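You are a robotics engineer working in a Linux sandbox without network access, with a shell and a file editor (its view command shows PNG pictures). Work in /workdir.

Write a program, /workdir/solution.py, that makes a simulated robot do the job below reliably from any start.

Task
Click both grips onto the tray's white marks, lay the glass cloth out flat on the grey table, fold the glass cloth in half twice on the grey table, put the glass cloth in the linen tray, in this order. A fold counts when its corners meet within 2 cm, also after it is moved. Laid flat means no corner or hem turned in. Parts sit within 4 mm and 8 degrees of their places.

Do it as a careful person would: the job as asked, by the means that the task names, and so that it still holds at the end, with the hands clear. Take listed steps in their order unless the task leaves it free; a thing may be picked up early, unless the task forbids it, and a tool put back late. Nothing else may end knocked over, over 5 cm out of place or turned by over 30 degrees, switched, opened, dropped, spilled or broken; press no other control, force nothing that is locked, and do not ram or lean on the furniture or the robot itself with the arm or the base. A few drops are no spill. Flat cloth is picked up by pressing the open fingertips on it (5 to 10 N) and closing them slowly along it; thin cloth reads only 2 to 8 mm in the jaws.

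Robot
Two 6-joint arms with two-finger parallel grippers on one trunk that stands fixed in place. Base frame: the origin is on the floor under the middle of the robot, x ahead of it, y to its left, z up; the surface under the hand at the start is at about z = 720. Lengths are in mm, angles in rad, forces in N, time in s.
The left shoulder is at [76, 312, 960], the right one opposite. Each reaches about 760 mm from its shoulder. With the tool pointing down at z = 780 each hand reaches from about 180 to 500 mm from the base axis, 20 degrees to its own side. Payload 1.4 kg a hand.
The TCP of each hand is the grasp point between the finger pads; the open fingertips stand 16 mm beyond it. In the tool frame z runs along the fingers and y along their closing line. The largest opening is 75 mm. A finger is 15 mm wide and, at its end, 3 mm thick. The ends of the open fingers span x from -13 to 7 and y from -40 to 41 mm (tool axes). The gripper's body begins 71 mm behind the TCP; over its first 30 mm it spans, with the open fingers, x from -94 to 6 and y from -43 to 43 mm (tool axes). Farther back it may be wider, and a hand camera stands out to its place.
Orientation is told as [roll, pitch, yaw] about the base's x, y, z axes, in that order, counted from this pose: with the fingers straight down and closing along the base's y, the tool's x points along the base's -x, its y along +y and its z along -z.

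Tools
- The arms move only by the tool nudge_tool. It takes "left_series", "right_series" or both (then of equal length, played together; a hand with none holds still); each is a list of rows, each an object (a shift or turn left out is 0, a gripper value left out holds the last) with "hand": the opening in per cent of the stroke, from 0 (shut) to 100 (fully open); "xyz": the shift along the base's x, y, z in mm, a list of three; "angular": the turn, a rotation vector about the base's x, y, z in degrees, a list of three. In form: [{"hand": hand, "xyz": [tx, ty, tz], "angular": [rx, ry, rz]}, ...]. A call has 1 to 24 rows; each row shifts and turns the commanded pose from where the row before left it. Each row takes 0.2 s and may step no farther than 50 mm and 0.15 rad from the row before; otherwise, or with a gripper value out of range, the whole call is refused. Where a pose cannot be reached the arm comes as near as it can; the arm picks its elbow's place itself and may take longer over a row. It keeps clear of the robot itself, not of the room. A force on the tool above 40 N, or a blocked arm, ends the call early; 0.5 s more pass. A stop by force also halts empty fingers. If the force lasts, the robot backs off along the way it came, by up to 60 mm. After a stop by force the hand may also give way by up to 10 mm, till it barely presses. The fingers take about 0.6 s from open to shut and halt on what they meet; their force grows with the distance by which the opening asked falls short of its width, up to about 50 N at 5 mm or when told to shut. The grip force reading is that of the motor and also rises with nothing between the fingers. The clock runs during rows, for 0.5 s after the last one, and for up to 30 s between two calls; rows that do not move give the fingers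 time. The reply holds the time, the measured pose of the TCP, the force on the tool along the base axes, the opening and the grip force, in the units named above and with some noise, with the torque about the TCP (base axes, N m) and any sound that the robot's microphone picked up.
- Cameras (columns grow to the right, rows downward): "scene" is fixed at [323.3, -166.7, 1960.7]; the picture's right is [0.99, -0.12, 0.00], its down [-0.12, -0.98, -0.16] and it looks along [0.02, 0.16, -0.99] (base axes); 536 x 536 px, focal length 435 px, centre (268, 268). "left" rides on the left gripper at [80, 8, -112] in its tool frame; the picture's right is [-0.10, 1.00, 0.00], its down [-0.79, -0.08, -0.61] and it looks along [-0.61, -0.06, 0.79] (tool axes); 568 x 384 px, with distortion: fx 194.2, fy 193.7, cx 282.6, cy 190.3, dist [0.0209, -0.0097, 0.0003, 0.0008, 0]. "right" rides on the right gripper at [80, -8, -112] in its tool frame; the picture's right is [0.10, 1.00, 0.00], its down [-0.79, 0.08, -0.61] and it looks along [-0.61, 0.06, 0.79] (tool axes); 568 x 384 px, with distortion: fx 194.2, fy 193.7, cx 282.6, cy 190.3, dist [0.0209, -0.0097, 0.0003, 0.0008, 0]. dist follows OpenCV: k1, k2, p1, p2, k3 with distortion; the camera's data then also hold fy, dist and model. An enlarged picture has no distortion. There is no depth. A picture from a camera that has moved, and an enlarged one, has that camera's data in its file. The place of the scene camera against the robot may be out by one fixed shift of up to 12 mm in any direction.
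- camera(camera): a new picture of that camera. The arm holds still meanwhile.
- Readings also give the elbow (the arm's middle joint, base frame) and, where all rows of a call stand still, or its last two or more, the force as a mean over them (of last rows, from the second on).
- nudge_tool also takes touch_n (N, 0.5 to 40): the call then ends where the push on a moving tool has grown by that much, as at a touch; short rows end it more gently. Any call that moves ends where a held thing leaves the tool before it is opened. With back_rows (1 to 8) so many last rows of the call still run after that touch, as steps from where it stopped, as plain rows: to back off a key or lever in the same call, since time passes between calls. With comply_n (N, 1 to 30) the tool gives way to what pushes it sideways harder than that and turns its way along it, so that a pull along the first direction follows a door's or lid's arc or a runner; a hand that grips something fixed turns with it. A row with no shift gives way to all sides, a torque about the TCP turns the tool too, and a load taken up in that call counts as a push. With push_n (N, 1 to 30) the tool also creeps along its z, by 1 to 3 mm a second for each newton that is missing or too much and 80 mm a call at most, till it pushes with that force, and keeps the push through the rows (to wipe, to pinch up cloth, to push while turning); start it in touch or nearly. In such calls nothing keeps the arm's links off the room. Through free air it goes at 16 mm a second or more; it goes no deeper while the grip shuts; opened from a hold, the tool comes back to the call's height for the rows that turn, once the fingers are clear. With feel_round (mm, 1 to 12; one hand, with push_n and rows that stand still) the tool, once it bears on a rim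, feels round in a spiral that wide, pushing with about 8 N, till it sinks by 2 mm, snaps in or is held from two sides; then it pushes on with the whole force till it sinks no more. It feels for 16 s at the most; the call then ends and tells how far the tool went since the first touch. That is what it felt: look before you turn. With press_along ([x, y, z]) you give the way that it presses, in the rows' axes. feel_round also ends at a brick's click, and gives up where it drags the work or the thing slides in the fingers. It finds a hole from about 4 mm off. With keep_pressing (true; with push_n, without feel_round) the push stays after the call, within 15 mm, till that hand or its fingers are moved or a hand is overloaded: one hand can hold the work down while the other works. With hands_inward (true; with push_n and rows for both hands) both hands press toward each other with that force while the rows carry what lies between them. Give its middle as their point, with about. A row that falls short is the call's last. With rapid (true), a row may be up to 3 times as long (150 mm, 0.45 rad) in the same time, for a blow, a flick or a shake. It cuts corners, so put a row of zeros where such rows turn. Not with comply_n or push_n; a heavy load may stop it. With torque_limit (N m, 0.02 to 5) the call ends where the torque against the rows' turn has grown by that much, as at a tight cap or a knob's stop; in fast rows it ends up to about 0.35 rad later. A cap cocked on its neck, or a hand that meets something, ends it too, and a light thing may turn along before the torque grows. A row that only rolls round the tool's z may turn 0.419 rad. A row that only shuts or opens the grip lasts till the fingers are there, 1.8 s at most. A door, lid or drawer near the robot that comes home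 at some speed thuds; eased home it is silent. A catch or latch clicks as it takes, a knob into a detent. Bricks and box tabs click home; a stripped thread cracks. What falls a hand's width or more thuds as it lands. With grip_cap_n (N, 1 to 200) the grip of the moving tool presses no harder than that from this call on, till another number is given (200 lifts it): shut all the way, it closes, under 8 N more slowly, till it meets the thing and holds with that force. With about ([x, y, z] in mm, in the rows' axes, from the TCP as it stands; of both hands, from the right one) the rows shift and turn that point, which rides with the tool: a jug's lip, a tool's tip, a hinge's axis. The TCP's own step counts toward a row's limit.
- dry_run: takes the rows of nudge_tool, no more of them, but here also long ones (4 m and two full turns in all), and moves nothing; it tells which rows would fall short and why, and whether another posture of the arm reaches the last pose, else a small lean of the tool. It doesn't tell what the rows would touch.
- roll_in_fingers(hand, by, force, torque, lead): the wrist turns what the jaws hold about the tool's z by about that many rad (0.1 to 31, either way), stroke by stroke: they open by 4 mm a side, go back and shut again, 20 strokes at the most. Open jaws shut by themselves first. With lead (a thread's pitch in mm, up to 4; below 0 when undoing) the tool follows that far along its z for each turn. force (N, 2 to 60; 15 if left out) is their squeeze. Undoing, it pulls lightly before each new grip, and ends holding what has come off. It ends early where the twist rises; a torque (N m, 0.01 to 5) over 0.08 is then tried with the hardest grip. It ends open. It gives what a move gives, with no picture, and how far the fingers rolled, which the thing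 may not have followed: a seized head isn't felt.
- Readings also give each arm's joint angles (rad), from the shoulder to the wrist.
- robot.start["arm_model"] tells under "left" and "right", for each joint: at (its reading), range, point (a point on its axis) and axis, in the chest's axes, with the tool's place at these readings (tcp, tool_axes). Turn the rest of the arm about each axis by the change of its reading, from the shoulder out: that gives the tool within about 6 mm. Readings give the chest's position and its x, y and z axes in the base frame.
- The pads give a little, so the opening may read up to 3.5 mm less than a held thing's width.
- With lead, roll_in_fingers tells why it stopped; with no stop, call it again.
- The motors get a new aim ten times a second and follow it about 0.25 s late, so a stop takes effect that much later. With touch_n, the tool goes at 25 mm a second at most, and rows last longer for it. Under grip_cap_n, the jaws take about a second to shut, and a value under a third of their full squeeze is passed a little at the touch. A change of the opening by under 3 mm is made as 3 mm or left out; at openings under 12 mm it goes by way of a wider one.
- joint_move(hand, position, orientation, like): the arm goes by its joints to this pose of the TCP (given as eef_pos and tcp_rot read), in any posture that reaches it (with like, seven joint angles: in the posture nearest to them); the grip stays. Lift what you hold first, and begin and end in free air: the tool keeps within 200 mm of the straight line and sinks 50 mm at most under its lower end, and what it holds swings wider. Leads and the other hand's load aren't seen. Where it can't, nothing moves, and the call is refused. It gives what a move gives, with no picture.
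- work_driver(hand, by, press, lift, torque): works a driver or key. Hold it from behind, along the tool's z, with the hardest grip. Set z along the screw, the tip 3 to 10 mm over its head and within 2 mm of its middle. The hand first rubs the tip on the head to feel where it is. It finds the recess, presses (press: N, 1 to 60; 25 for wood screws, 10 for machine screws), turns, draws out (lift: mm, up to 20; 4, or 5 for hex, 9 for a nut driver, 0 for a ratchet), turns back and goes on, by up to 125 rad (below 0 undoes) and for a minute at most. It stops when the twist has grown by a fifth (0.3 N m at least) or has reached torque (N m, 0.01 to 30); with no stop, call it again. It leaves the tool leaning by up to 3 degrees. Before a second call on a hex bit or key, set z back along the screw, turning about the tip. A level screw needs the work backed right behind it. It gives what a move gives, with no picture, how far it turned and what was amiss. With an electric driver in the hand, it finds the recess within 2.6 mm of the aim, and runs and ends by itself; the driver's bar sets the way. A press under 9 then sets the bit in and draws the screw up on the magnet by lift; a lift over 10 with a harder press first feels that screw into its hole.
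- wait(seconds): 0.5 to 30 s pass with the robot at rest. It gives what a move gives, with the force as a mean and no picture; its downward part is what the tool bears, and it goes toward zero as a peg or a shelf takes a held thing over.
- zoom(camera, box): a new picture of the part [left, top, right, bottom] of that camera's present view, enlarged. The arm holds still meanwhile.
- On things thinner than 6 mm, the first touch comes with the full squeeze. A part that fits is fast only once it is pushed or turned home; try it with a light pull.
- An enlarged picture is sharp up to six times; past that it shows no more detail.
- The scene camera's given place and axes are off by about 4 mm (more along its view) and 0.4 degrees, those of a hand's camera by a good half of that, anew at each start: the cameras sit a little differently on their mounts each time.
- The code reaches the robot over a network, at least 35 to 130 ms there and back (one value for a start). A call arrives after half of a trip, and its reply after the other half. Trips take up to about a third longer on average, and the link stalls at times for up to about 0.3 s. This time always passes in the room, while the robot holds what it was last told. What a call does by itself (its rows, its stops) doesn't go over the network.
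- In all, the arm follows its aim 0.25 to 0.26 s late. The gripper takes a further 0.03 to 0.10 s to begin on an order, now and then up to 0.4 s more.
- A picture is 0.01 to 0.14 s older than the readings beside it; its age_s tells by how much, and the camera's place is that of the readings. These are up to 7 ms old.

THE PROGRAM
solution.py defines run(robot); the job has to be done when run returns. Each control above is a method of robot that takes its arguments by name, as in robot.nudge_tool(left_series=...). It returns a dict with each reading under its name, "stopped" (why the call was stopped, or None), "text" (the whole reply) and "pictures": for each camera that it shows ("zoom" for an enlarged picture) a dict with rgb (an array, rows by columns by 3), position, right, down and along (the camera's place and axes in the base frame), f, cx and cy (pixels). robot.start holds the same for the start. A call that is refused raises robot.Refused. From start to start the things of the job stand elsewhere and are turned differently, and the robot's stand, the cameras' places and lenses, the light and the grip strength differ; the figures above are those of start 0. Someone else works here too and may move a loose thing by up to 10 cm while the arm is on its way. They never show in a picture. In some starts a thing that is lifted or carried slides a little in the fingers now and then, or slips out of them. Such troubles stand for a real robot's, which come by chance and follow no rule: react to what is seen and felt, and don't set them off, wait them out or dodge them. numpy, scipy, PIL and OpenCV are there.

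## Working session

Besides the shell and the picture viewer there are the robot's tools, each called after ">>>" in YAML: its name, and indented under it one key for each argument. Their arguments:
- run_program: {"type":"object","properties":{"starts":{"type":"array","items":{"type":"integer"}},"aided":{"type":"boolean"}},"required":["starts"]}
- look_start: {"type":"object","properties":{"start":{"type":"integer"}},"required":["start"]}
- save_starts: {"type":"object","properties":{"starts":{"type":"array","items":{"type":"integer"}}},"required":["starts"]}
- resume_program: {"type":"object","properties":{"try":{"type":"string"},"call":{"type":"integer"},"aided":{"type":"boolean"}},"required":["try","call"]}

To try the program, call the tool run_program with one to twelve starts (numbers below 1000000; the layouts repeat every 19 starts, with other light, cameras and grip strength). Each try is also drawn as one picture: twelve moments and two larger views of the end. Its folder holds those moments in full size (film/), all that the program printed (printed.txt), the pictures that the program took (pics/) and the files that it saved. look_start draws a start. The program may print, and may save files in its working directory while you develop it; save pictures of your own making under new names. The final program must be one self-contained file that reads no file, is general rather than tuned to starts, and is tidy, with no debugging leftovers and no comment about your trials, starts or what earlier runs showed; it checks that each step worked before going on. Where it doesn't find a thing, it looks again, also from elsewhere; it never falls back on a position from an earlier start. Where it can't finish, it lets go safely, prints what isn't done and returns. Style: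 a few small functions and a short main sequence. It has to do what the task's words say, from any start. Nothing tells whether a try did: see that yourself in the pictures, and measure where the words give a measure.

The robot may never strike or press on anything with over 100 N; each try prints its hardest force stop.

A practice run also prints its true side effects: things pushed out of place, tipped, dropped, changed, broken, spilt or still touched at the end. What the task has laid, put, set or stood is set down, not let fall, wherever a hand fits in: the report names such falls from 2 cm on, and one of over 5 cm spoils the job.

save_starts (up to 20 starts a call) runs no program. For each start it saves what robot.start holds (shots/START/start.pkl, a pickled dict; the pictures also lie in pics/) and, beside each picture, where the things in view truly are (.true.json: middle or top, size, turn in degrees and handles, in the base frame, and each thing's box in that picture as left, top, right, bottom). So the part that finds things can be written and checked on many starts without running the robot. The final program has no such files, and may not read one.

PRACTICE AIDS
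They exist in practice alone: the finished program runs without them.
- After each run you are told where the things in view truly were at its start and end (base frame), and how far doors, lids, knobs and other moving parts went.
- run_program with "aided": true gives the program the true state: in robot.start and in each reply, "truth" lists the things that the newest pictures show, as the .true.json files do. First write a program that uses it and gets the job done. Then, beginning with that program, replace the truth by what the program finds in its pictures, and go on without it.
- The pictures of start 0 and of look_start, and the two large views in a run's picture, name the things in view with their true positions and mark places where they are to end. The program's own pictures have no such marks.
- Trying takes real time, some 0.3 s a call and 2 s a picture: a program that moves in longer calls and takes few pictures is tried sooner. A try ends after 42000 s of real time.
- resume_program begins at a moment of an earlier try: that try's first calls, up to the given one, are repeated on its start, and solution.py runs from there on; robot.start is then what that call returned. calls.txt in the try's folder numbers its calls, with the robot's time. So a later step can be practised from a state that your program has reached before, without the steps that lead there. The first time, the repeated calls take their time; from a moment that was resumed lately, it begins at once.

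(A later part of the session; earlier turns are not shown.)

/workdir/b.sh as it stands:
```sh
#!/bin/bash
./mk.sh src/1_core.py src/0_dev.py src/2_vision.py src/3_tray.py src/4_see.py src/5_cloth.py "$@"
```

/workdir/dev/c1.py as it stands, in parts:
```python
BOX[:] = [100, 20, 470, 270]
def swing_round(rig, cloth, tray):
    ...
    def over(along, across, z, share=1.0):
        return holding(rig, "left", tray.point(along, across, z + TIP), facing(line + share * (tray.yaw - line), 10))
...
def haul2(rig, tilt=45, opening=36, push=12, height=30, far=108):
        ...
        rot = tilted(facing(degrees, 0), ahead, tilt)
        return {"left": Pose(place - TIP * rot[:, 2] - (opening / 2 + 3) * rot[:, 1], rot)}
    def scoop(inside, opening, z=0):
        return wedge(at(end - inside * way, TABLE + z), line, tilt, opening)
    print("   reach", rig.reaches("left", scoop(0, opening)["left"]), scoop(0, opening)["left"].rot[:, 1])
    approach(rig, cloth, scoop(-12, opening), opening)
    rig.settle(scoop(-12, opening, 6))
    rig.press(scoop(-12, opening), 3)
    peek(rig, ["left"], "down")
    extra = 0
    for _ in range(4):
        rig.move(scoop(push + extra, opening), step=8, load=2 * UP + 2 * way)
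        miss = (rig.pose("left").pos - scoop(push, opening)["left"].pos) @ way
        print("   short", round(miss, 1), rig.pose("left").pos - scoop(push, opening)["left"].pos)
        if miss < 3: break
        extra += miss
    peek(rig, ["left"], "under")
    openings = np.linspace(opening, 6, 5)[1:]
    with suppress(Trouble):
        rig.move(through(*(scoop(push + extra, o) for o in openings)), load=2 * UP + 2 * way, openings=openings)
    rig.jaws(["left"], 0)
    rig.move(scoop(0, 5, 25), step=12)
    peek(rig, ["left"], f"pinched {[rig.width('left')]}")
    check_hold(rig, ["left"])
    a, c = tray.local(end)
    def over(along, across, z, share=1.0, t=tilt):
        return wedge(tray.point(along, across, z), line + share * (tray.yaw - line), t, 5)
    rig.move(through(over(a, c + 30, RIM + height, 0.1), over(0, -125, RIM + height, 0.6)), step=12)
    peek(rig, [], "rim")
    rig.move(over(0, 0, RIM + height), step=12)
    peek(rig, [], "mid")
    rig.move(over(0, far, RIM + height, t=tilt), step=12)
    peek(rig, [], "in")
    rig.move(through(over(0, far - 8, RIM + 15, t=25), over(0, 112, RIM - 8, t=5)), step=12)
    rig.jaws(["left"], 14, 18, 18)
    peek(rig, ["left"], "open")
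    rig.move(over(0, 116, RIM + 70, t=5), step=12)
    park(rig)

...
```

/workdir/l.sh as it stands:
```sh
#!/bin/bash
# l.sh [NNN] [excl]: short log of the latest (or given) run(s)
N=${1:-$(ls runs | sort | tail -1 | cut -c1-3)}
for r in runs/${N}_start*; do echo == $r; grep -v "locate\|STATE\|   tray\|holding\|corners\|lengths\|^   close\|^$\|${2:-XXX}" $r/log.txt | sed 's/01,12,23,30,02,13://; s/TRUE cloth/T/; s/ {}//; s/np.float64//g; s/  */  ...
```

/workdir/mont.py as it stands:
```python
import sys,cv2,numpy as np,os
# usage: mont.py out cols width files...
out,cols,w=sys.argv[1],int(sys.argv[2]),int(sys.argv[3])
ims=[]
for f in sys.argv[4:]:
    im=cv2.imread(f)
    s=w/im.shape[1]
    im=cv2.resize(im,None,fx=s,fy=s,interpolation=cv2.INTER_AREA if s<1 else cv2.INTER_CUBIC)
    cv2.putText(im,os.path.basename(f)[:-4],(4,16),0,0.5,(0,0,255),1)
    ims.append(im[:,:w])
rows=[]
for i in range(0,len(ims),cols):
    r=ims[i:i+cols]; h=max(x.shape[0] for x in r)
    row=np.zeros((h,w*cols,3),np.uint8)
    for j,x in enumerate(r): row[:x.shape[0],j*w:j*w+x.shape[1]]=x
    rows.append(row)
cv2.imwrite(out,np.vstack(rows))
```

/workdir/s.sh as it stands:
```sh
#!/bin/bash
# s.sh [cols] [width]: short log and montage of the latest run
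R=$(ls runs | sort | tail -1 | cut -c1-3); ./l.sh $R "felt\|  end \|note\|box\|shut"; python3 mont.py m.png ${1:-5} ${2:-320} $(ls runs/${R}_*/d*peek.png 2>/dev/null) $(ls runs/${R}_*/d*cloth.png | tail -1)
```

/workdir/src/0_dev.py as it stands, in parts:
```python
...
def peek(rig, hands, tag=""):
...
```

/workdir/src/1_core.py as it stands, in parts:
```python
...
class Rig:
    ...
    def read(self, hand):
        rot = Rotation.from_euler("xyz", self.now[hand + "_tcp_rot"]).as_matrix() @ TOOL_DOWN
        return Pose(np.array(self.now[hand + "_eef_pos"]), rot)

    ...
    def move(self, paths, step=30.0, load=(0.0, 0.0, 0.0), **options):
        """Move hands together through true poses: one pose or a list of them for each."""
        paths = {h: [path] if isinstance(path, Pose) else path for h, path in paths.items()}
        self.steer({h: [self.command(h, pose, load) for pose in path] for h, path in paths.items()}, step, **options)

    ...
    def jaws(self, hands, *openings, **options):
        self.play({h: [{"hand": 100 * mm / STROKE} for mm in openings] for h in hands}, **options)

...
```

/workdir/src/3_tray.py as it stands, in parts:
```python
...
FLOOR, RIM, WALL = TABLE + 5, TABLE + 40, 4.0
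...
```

```bash
cd /workdir && ./s.sh 5 300
```

```text
== runs/124_start43
 T [[454, -232, 722], [446, -229, 721], [436, -222, 733], [440, -227, 731]] 0.27 739.0 [ 8.6 17.1 6.7 17.4 23.3 11.8]
 packet [ 406.7 -102.3 722. ] [255.3662872314453, 154.64039611816406] -22.514381408691406 [ 16.3 -336.7] 10.000000000000012
 peek pressed [[429, -59, 741]] c0 [ 454 -232 722] 0-3 [14 -5 -9] 1-2 [ 10 -7 -12] 0-1 [ 8 -3 1] 3-2 [ 4 -5 -2]
 peek gathered [[432, -60, 740]] c0 [ 454 -215 722] 0-3 [14 -6 -8] 1-2 [ 4 -13 -10] 0-1 [ 7 -3 1] 3-2 [ -3 -10 -1]
 peek pinched [4.3] [[431, -58, 753]] c0 [ 454 -215 722] 0-3 [13 -8 -9] 1-2 [ -3 -18 -10] 0-1 [ 7 -4 1] 3-2 [ -9 -14 0]
 peek rim [] c0 [496 -10 722] 0-3 [16 -5 -9] 1-2 [ 3 -19 -10] 0-1 [ 8 -2 1] 3-2 [ -5 -16 0]
 peek mid [] c0 [502 79 722] 0-3 [13 -7 -5] 1-2 [ 0 -13 -22] 0-1 [ 7 -1 1] 3-2 [ -6 -7 -16]
 peek in [] c0 [515 154 727] 0-3 [ 10 -11 -8] 1-2 [ -1 -28 -8] 0-1 [4 1 1] 3-2 [ -7 -16 1]
 peek low [[458, 295, 761]] c0 [515 153 727] 0-3 [ 12 -10 -7] 1-2 [ 0 -25 -8] 0-1 [4 0 1] 3-2 [ -8 -15 0]
 peek open [[458, 315, 757]] c0 [515 153 727] 0-3 [ 12 -10 -8] 1-2 [ 0 -25 -8] 0-1 [4 0 1] 3-2 [ -8 -15 1]
 T [[515, 153, 727], [511, 153, 726], [511, 178, 734], [503, 163, 735]] 0.2 772.0 [ 4.1 26.2 17. 17.5 26.3 15.7]
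```

View /workdir/m.png

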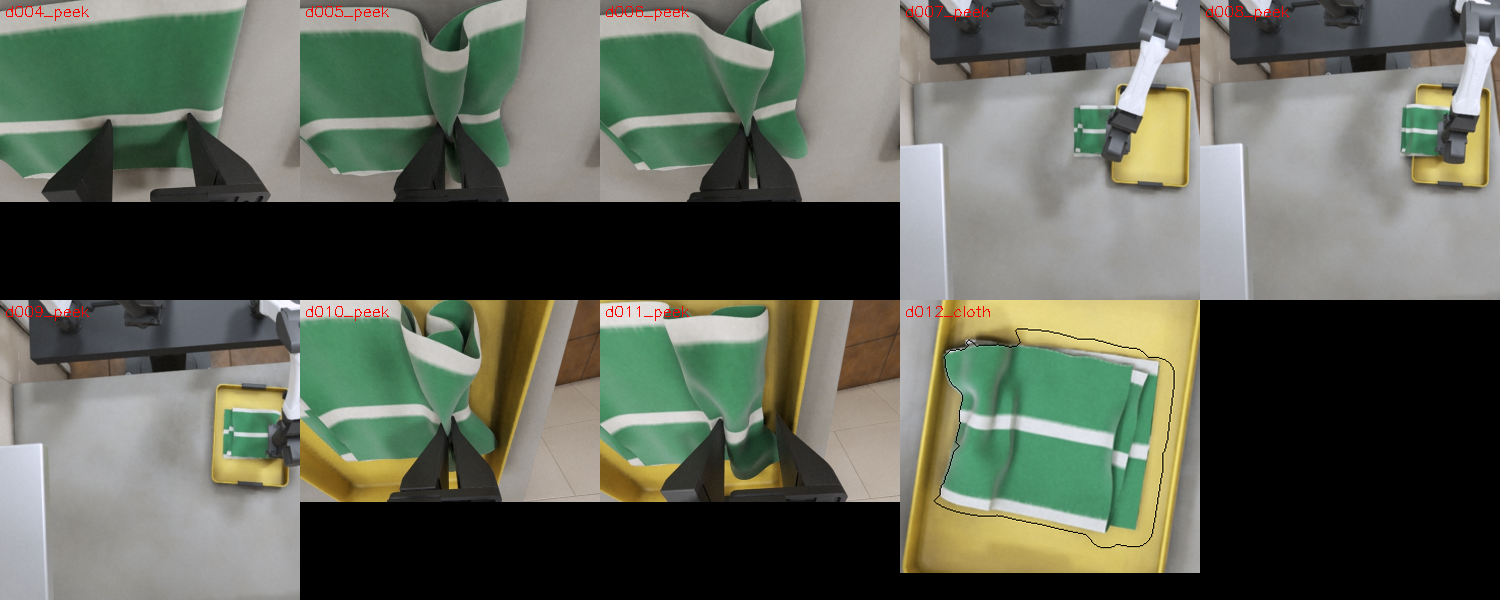

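```bash
cd /workdir; python3 - <<'EOF'
s = open("dev/c1.py").read()
s = s.replace('''    rig.move(over(0, 0, RIM + height), step=12)
    peek(rig, [], "mid")
    rig.move(over(0, far, RIM + height, t=tilt), step=12)''', '''    rig.move(over(0, 0, RIM + height, t=42), step=12)
    rig.move(over(0, far, RIM + height, t=25), step=12)''')
s = s.replace('''    rig.jaws(["left"], 0)
    rig.move(scoop(0, 5, 25), step=12)''', '''    rig.jaws(["left"], 0)
    peek(rig, ["left"], "shut")
    rig.move(scoop(-10, 5, 20), step=12)''').replace('''    peek(rig, ["left"], "down")\n''', '').replace('''over(0, -125, RIM + height, 0.6)), step=12)
    peek(rig, [], "rim")''', '''over(0, -125, RIM + height, 0.6)), step=12)''')
s = s.replace("BOX[:] = [100, 20, 470, 270]", "BOX[:] = [190, 90, 380, 230]")
open("dev/c1.py", "w").write(s)
EOF
./x4.py c1 "lambda rig: haul2(rig, push=9, tilt=48, opening=32, far=122)" 119_start43:1 >/dev/null
```

```text
(no output)
```

>>> resume_program:
  try: "119_start43"
  call: 372
  aided: true

```text
start 43: the program ran to its end; ended at 401 s after 40 calls; force stops 0; side effects: none; picture: runs/125_start43/film.png
truly, at the start (base frame, mm): linen tray middle [447.0, 250.0, 740.0], turned -99.0 degrees; tray grip middle [401.0, 278.0, 736.0], turned -99.0 degrees; tray grip middle [493.0, 222.0, 736.0], turned -99.0 degrees; glass cloth middle [489.0, -268.0, 738.0], its own corners [[434.0, -154.0, 721.0], [576.0, -178.0, 721.0], [482.0, -300.0, 743.0], [325.0, -360.0, 722.0]], 30% lying open; grey table top [597.0, -61.0, 720.0], turned -90.0 degrees; linen tray top [447.0, 250.0, 725.0], turned -9.0 degrees
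truly, at the end (base frame, mm): linen tray middle [447.0, 253.0, 740.0], turned -99.0 degrees; tray grip middle [285.0, 277.0, 759.0], turned -99.0 degrees; tray grip middle [608.0, 228.0, 759.0], turned -99.0 degrees; glass cloth middle [455.0, 265.0, 730.0], its own corners [[523.0, 126.0, 727.0], [519.0, 126.0, 726.0], [512.0, 153.0, 738.0], [515.0, 150.0, 736.0]], 26% lying open; grey table top [597.0, -61.0, 720.0], turned -90.0 degrees; linen tray top [447.0, 253.0, 725.0], turned -9.0 degrees
```

```bash
cd /workdir && ./s.sh 6 260
```

```text
== runs/125_start43
 T [[454, -232, 722], [446, -229, 721], [436, -222, 733], [440, -227, 731]] 0.27 739.0 [ 8.6 17.1 6.7 17.4 23.3 11.8]
 packet [ 406.7 -102.3 722. ] [255.3662872314453, 154.64039611816406] -22.514381408691406 [ 16.3 -336.7]
 reach True [ 0.3 0.6 -0.7]
 short 0.1 [ 0.8 -0.2 -1.7]
 peek under [[450, 1, 744]] c0 [ 454 -232 722] 0-3 [14 -5 -9] 1-2 [ 10 -7 -12] 0-1 [ 8 -3 1] 3-2 [ 4 -5 -2]
 peek pinched [2.8] [[457, 26, 751]] c0 [ 459 -221 722] 0-3 [ 9 -16 -7] 1-2 [ 5 -17 -11] 0-1 [ 8 -3 1] 3-2 [ 4 -4 -3]
 peek in [] c0 [523 126 727] 0-3 [ 8 -24 -9] 1-2 [ 7 -27 -12] 0-1 [4 0 1] 3-2 [ 3 -3 -2]
 peek open [[456, 340, 767]] c0 [523 126 727] 0-3 [ 8 -24 -9] 1-2 [ 7 -27 -12] 0-1 [4 0 1] 3-2 [ 3 -3 -2]
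 T [[523, 126, 727], [519, 126, 726], [512, 153, 738], [515, 150, 736]] 0.26 761.0 [ 4.1 30.4 4.7 26.9 31.2 26.3]
```

View /workdir/m.png

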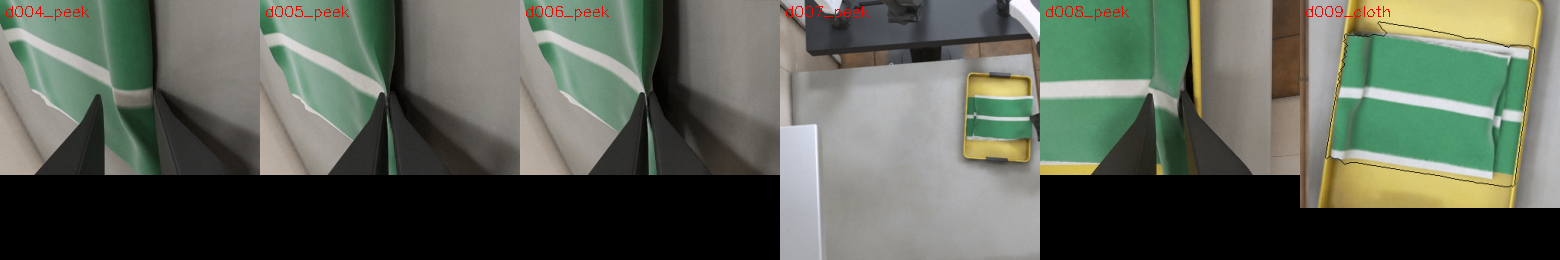

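```bash
cd /workdir && wc -l src/*.py && cat src/1_core.py src/0_dev.py
```

```text
   65 src/0_dev.py
  341 src/1_core.py
  124 src/2_vision.py
  249 src/3_tray.py
  129 src/4_see.py
  368 src/5_cloth.py
   55 src/6_main.py
 1331 total
"""Click two grips onto a tray, spread a glass cloth, fold it twice and lay it in the tray.

All places are in the frame of the scene camera's picture. The hand cameras are matched against what
that picture shows, and a running estimate of the arms' joint errors turns such places into commands.
"""
import copy
from collections import namedtuple
from contextlib import suppress
from itertools import product

import cv2
import numpy as np
from scipy import ndimage
from scipy.spatial import cKDTree
from scipy.spatial.transform import Rotation

np.set_printoptions(precision=1, suppress=True, linewidth=170)  # DEV
HANDS = ("left", "right")
UP = np.array([0.0, 0.0, 1.0])
TOOL_DOWN = np.diag([-1.0, 1.0, -1.0])
TABLE = 720.0
TIP = 16.5  # from the TCP down to where the fingertips touch
STROKE = 75.0
TRUNK = 238.0  # how far ahead an upright wrist has to stay to clear the robot
JOINT_STIFFNESS = np.array([70.0, 70.0, 70.0, 8.7, 8.7, 8.7])  # N m per rad

Pose = namedtuple("Pose", "pos rot")
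norm = np.linalg.norm


class Trouble(Exception):
    """A step did not go as planned."""


# ---------------------------------------------------------------- geometry

def unit(vector):
    return np.asarray(vector, float) / (norm(vector) + 1e-12)


def turn(rotation_vector):
    return cv2.Rodrigues(np.asarray(rotation_vector, float))[0]


def turn_between(start, end):
    return Rotation.from_matrix(end @ start.T).as_rotvec()


def heading(degrees):
    return np.array([np.cos(np.radians(degrees)), np.sin(np.radians(degrees)), 0.0])


def bearing(vector):
    return np.degrees(np.arctan2(vector[1], vector[0]))


def wrap(degrees, period=360.0):
    return (degrees + period / 2) % period - period / 2


def at(place, z):
    return np.array([place[0], place[1], z], float)


def raised(pose, height):
    return Pose(pose.pos + height * UP, pose.rot)


def facing(degrees, lean=0.0):
    """The tool with its camera behind it and its fingers leaning toward a bearing; it closes across that."""
    return turn(np.radians(degrees) * UP) @ turn([0.0, -np.radians(lean), 0.0]) @ TOOL_DOWN


# ---------------------------------------------------------------- the robot

class Arm:
    """Kinematics of one arm."""

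    def __init__(self, model, chest):
        self.real = [i for i, axis in enumerate(model["axis"]) if norm(axis) > 0.5]
        self.home = np.array(model["at"])[self.real]
        self.low, self.high = np.array(model["range"])[self.real].T
        self.points = np.array(model["point"])[self.real] + chest
        self.axes = np.array([unit(model["axis"][i]) for i in self.real])
        self.tool = Pose(np.array(model["tcp"]) + chest, np.array(model["tool_axes"]).T)

    def forward(self, joints):
        """The tool's pose, and its shift and turn per rad of each joint."""
        rot, shift, points, axes = np.eye(3), np.zeros(3), [], []
        for axis, point, angle in zip(self.axes, self.points, joints - self.home):
            points.append(rot @ point + shift)
            axes.append(rot @ axis)
            step = turn(axis * angle)
            shift, rot = shift + rot @ (point - step @ point), rot @ step
        pose = Pose(rot @ self.tool.pos + shift, rot @ self.tool.rot)
        return pose, np.vstack([np.cross(axes, pose.pos - np.array(points)).T, np.array(axes).T])

    def solve(self, pose, margin=0.0):
        """The joint angles that come nearest to a pose, and whether they reach it."""
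        low, high = self.low + margin * np.array([1, 1, 5, 1, 1, 1]), self.high - margin
        scale = np.repeat([1.0, 200.0], 3)
        joints = self.home.copy()
        for _ in range(25):
            now, slopes = self.forward(joints)
            miss, slopes = scale * np.r_[pose.pos - now.pos, turn_between(now.rot, pose.rot)], scale[:, None] * slopes
            if norm(miss) < 0.3:
                return joints, True
            step = np.linalg.solve(slopes.T @ slopes + 30 * np.eye(6), slopes.T @ miss)
            joints = np.clip(joints + step * min(1.0, 0.5 / np.abs(step).max()), low, high)
        return joints, False


class Calibration:
    """A Kalman filter for both arms' joint errors and the scene camera's shift."""

    FIRST = np.radians([0.7, 0.7, 1.0, 2.5, 2.0, 2.5])
    DRIFT = np.radians([0.25, 0.25, 0.35, 0.9, 0.6, 0.6])

    def __init__(self):
        self.state = np.zeros(15)
        self.spread = np.diag(np.r_[self.FIRST, self.FIRST, 9.0, 9.0, 1.5] ** 2)
        self.posture = {}

    @staticmethod
    def effect(hand, slopes):
        blocks = [slopes * (hand == other) for other in HANDS]
        return np.hstack(blocks + [np.eye(6, 3)])

    def error(self, hand, slopes):
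        return self.effect(hand, slopes) @ self.state

    def doubt(self, hand, joints, slopes):
        """The covariance of the error at a new posture."""
        share = min(1.0, 0.1 + norm(joints - self.posture.get(hand, joints)))
        self.posture[hand] = joints
        own = np.arange(6) + 6 * HANDS.index(hand)
        self.spread[own, own] += share * self.DRIFT ** 2
        effect = self.effect(hand, slopes)
        return effect @ self.spread @ effect.T

    def learn(self, hand, slopes, change, before, after):
        gain = self.spread @ self.effect(hand, slopes).T @ np.linalg.inv(before)
        self.state += gain @ change
        self.spread -= gain @ (before - after) @ gain.T


class Rig:
    """The robot with its commanded poses, its latest readings and its calibration."""

    def __init__(self, robot):
        self.robot, self.now = robot, robot.start
        if "left_eef_pos" not in self.now:  # DEV
            self.now = robot.wait(seconds=0.5)  # DEV
        if "scene" not in robot.start["pictures"]:  # DEV
            robot.start["pictures"]["scene"] = robot.camera(camera="scene")["pictures"]["scene"]  # DEV
        self.scene = View(robot.start["pictures"]["scene"])
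        self.arms = {h: Arm(robot.start["arm_model"][h], np.array(self.now["chest position"])) for h in HANDS}
        self.aim = {h: self.read(h) for h in HANDS}
        self.trim = {h: np.zeros(6) for h in HANDS}  # what the joints' sag and friction take from a command just now
        self.jolted = set()  # hands whose command is not known well since a stop
        self.mount = {h: np.zeros(3) for h in HANDS}  # how far each camera sits off its given place, in tool axes
        self.clicks = 0
        self.calibration = Calibration()

    def read(self, hand):
        rot = Rotation.from_euler("xyz", self.now[hand + "_tcp_rot"]).as_matrix() @ TOOL_DOWN
        return Pose(np.array(self.now[hand + "_eef_pos"]), rot)

    def joints(self, hand):
        return np.array(self.now[hand + "_joint angles"])[self.arms[hand].real]

    def width(self, hand):
        return self.now[hand + "_grip_width"]

    def error(self, hand, joints):
        return self.calibration.error(hand, self.arms[hand].forward(joints)[1])

    def pose(self, hand):
        """Where the tool truly is, as far as is known."""
        read, error = self.read(hand), self.error(hand, self.joints(hand))
        return Pose(read.pos + error[:3], turn(error[3:]) @ read.rot)

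    def command(self, hand, pose, load=(0.0, 0.0, 0.0)):
        """The command that brings the tool truly to a pose, also where a load (N) acts on its fingertips."""
        arm = self.arms[hand]
        slopes = arm.forward(arm.solve(pose)[0])[1]
        torques = slopes.T @ np.r_[load, np.cross(-TIP * UP, load)] / 1000
        change = self.trim[hand] - self.calibration.error(hand, slopes) - slopes @ (torques / JOINT_STIFFNESS)
        return Pose(pose.pos + change[:3], turn(change[3:]) @ pose.rot)

    def reaches(self, hand, pose, load=(0.0, 0.0, 0.0)):
        goal = self.command(hand, pose, load)
        overhang = 42 * max(0.0, -goal.rot[0, 0]) + 105 * min(goal.rot[0, 2], 0.55)
        return goal.pos[0] - overhang > TRUNK and self.arms[hand].solve(goal, 0.08)[1]

    def play(self, rows, **options):
        """Send rows; a stop, a slip or a row that falls short is trouble."""
        for first in range(0, len(next(iter(rows.values()))), 24):
            self.now = self.robot.nudge_tool(**{h + "_series": r[first:first + 24] for h, r in rows.items()}, **options)
            notes(self.now)  # DEV
            self.clicks += any(line.startswith("heard") and ("snap" in line or "click" in line) for line in self.now["text"].splitlines())
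            if self.now["stopped"] or "out of reach" in self.now["text"]:
                self.aim.update({h: self.read(h) for h in rows})
                self.jolted.update(rows)
                raise Trouble(self.now["stopped"] or "a place is out of reach")

    def steer(self, paths, step=30.0, openings=(), **options):
        """Play paths of commanded poses, at most step mm a row, with an opening of the jaws for each pose if given."""
        rows = {h: [] for h in paths}
        for index, goals in enumerate(zip(*paths.values())):
            legs = {h: (goal.pos - self.aim[h].pos, turn_between(self.aim[h].rot, goal.rot)) for h, goal in zip(paths, goals)}
            count = int(max(max(norm(shift) / step, norm(spin) / min(0.14, 0.006 * step)) for shift, spin in legs.values())) + 1
            jaws = {"hand": 100 * openings[index] / STROKE} if len(openings) else {}
            for hand, (shift, spin) in legs.items():
                rows[hand] += [{"xyz": (shift / count).tolist(), "angular": np.degrees(spin / count).tolist(), **jaws}] * count
            self.aim.update(zip(paths, goals))
        self.play(rows, **options)

    def move(self, paths, step=30.0, load=(0.0, 0.0, 0.0), **options):
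        """Move hands together through true poses: one pose or a list of them for each."""
        paths = {h: [path] if isinstance(path, Pose) else path for h, path in paths.items()}
        self.steer({h: [self.command(h, pose, load) for pose in path] for h, path in paths.items()}, step, **options)

    def travel(self, goals):
        """Move hands through free air the way that their joints turn, rising or sinking evenly."""
        paths = {}
        for hand, goal in goals.items():
            arm, start = self.arms[hand], self.pose(hand)
            self.trim[hand] = np.zeros(6)
            if hand in self.jolted:
                self.jolted.remove(hand)
                self.aim[hand] = self.read(hand)
            first, last = arm.solve(start)[0], arm.solve(goal)[0]
            between = {share: arm.forward(first + share * (last - first))[0] for share in (0.25, 0.5, 0.75)}
            paths[hand] = [Pose(at(pose.pos, start.pos[2] + share * (goal.pos - start.pos)[2]), pose.rot) for share, pose in between.items()] + [goal]
        self.move(paths, step=48)

    def settle(self, goals, within=1.0, tries=4):
        """Go to poses in free air and work off what the soft joints fall short of them."""
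        self.move(goals, step=15)
        for _ in range(tries):
            misses = {h: np.r_[goal.pos - self.pose(h).pos, turn_between(self.pose(h).rot, goal.rot)] for h, goal in goals.items()}
            if all(norm(miss[:3]) < within and norm(miss[3:]) < 0.009 * within for miss in misses.values()):
                return
            for hand, miss in misses.items():
                self.trim[hand] += 0.9 * miss
            self.move(goals)

    def press(self, goals, force):
        """Bear down on what the tools rest on at these poses, without skidding."""
        self.move(goals, step=7, load=force * UP)

    def rests_at(self, hand, goal):
        """Correct the calibration by a tool whose fingertips both rest at a goal's height and slope; gives by how much it was off."""
        joints, pose = self.joints(hand), self.pose(hand)
        slopes = self.arms[hand].forward(joints)[1]
        before = self.calibration.doubt(hand, joints, slopes)
        felt = np.array([np.r_[UP, 0, 0, 0], np.r_[0, 0, 0, np.cross(pose.rot[:, 1], UP)]])
        miss = np.array([goal.pos[2] - pose.pos[2], goal.rot[2, 1] - pose.rot[2, 1]])
        gain = before @ felt.T @ np.linalg.inv(felt @ before @ felt.T + np.diag([0.4, 0.002]) ** 2)
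        self.calibration.learn(hand, slopes, gain @ miss, before, before - gain @ felt @ before)
        return miss

    def unload(self, hands):
        """Take the push off the tools, so that they cannot spring forward."""
        with suppress(Trouble):
            self.steer({h: [raised(self.read(h), 2)] for h in hands}, step=20)

    def jaws(self, hands, *openings, **options):
        self.play({h: [{"hand": 100 * mm / STROKE} for mm in openings] for h in hands}, **options)

    def look(self, centre, half):
        """An enlarged scene picture of a square on the table."""
        corners = self.scene.pixels([at(centre, TABLE) + 1.2 * half * heading(angle) for angle in range(0, 360, 30)])
        size = self.scene.image.shape[0]
        span = int(min(np.ptp(corners, axis=0).max(), size))
        left, top = np.clip(corners.mean(0) - span / 2, 0, size - span).astype(int).tolist()
        reply = self.robot.zoom(camera="scene", box=[left, top, left + span, top + span])
        self.truth = reply.get("truth")  # DEV
        return View(reply["pictures"]["zoom"])

    def glance(self, hand):
        """A picture of a hand's camera, placed where that camera truly is."""
        reply = self.robot.camera(camera=hand)
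        self.truth = reply.get("truth")  # DEV
        read = self.read(hand)
        view = View(reply["pictures"][hand]).moved(read.pos, np.r_[read.rot @ self.mount[hand], 0, 0, 0])
        return view.moved(read.pos, self.error(hand, self.joints(hand)))

    def sight_fingers(self, hand):
        """Learn how a camera sits on its hand from where it shows the tip of the shut fingers."""
        self.jaws([hand], 0)
        view, pose, steps = self.glance(hand), self.pose(hand), np.arange(-12, 12.1, 0.25)
        tip, across = pose.pos + pose.rot @ [5.0, 0.0, 15.3], pose.rot[:, 1]
        down = np.cross(unit(tip - view.centre), across)
        light = view.sample(tip + steps[:, None, None] * down + steps[None, :, None] * across).max(-1)
        dark = biggest(light < np.sqrt(np.percentile(light, 2) * np.median(light)))
        top = np.argmax(dark.sum(1) > 8)
        end = dark[top + 6:top + 18]
        print("   fingers", hand, steps[top], (end * steps).sum() / end.sum(), end.sum() / 48)  # DEV
        if abs(steps[top]) < 7 and 3.5 < end.sum() / 48 < 6.5:
            self.mount[hand] -= (steps[top] * down + (end * steps).sum() / end.sum() * across) @ pose.rot

    def locate(self, hand, outline, colour, blur=1.0):
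        """Correct the calibration by matching a hand's picture to a known outline; gives the corrected picture."""
        view, pose, joints = self.glance(hand), self.pose(hand), self.joints(hand)
        places, normals = borders(colour(view.image))
        clear = clear_of_fingers(view, pose, self.width(hand), places)
        slopes = self.arms[hand].forward(joints)[1]
        before = self.calibration.doubt(hand, joints, slopes)
        points, tangents = outline(view)
        change, after, fitted = align(places[clear], normals[clear], lambda change: drawn(view.moved(pose.pos, change), points, tangents), before, blur)
        show_fit(self, hand, view.moved(pose.pos, change), points, change, after, fitted, clear.sum(), before)  # DEV
        if fitted < 60 or change @ np.linalg.solve(before, change) > 45:
            raise Trouble("the hand camera does not see things where they were")
        self.calibration.learn(hand, slopes, change, before, after)
        return view.moved(pose.pos, change)



PARKED = {"left": Pose(np.array([170.0, 520.0, 960.0]), facing(30)), "right": Pose(np.array([130.0, -80.0, 1010.0]), facing(75, 25))}


def park(rig, hands=HANDS):
    """Take hands up and out of the scene camera's way."""
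    poses = {h: rig.pose(h) for h in hands}
    with suppress(Trouble):
        rig.move({h: Pose(at(pose.pos, max(pose.pos[2], 830)), pose.rot) for h, pose in poses.items()}, step=40)
    rig.travel({h: PARKED[h] for h in hands})


def let_go(rig, hands):
    """Open hands where they are, and park them."""
    opening = max(40, *(rig.width(h) for h in hands))
    for _ in range(4):
        rig.unload(hands)
        with suppress(Trouble):
            rig.jaws(hands, opening)
        if min(rig.width(h) for h in hands) > opening - 5:
            break
    park(rig, hands)

# DEV-BEGIN
import pickle, time, builtins
LOG = open("log.txt", "a", buffering=1) if __name__ != "__main__" else None
def print(*a, **k):
    builtins.print(*a, **k, file=LOG)
def notes(reply):
    extra = [l for l in reply["text"].split("\n") if not l.startswith(("t:", "left_", "right_", "chest", "left joints allow", "right joints allow", "stops so far"))]
    if extra: print("   note:", reply["t"], [e[:150] for e in extra])

COUNT = [0]
def save(name, image):
    COUNT[0] += 1
    cv2.imwrite(f"d{COUNT[0]:03d}_{name}.png", np.clip(image[:, :, ::-1], 0, 255).astype(np.uint8))

def show_fit(rig, hand, view, points, change, after, fitted, seen, before):
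    e = rig.error(hand, rig.joints(hand)); sd = np.sqrt(np.diag(after))
    print(f"   locate#{COUNT[0] + 1}", hand, "chg", change[:3], np.degrees(change[3:]), "err", e[:3], np.degrees(e[3:]), "sd", sd[:3], np.degrees(sd[3:]), "fit", fitted, "/", seen, "chi", round(change @ np.linalg.solve(before, change), 1))
    im = view.image.copy()
    for q in view.pixels(points)[::3]:
        if 0 <= q[0] < im.shape[1] - 1 and 0 <= q[1] < im.shape[0] - 1: im[int(q[1] + 0.5), int(q[0] + 0.5)] = (255, 0, 0)
    save("loc_" + hand, im)

def show(rig, tag, hands=HANDS):
    for h in hands:
        print(f"{tag} t={rig.now['t']} {h}", rig.pose(h).pos, "lag", rig.read(h).pos - rig.aim[h].pos, np.degrees(turn_between(rig.aim[h].rot, rig.read(h).rot)), "F", np.array(rig.now[h + "_contact_force"]), "w", rig.width(h))

def true_things(rig, name):
    return [x for x in (getattr(rig, "truth", None) or []) if x["name"] == name]

def true_corners(rig):
    for t in true_things(rig, "glass cloth"):
        c = np.array(t["own_corners"])
        print("   TRUE cloth", c.astype(int).tolist(), t["lies_open"], t["top_z"], "01,12,23,30,02,13:", np.array([norm(c[i] - c[j]) for i, j in ((0, 1), (1, 2), (2, 3), (3, 0), (0, 2), (1, 3))]), {k: v for k, v in t.items() if k not in ("name", "centre", "corners", "own_corners", "top_z", "lies_open")})
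        return c

def dump(rig):
    print("STATE", rig.now["t"], repr(dict(state=np.r_[rig.calibration.state, rig.mount["left"], rig.mount["right"]].round(5).tolist())))

def true_grips(rig, tag=""):
    trays = [t for t in true_things(rig, "linen tray") if "centre" in t]
    for g in true_things(rig, "tray grip"):
        if trays and (not tag or g["centre"][2] > 740):
            t = trays[0]; d = np.array(g["centre"]) - t["centre"]
            print("   TRUE grip", tag, "in tray", np.array([d @ heading(t["yaw"] + 90), d @ heading(t["yaw"] + 180)]), g["foot_top_z"], "yaw", wrap(g["yaw"] - t["yaw"], 180), "tilt", g["tilt"], "tray", t["centre"][:2], t["yaw"] + 90)
# DEV-END

# DEV-BEGIN
def restore(rig, state):
    rig.calibration.state = np.array(state[:15]); rig.calibration.spread *= 0.15
    if len(state) > 15: rig.mount = {"left": np.array(state[15:18]), "right": np.array(state[18:21])}
S17 = [-3e-05, -0.00263, 0.00853, -0.06736, -0.00308, 0.07092, -0.0169, 0.00509, -0.02083, -0.02843, 0.01307, 0.01047, -3.3957, -8.29311, -0.1647]
# DEV-END
# DEV-BEGIN
BOX = [150, 60, 420, 240]
def peek(rig, hands, tag=""):
    for h in hands:
        save("peek", rig.robot.zoom(camera=h, box=BOX)["pictures"]["zoom"]["rgb"])
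    if not hands: save("peek", rig.look((450, -100), 420).image)
    for h in list(hands) + ["left"]:
        rig.glance(h); c = true_things(rig, "glass cloth")
        if c: break
    c = np.array(c[0]["own_corners"]) if c else np.zeros((4, 3))
    print("   peek", tag, [rig.pose(h).pos.round().astype(int).tolist() for h in hands], "c0", c[0].astype(int), "0-3", (c[0] - c[3]).astype(int), "1-2", (c[1] - c[2]).astype(int), "0-1", (c[0] - c[1]).astype(int), "3-2", (c[3] - c[2]).astype(int))
# DEV-END
```

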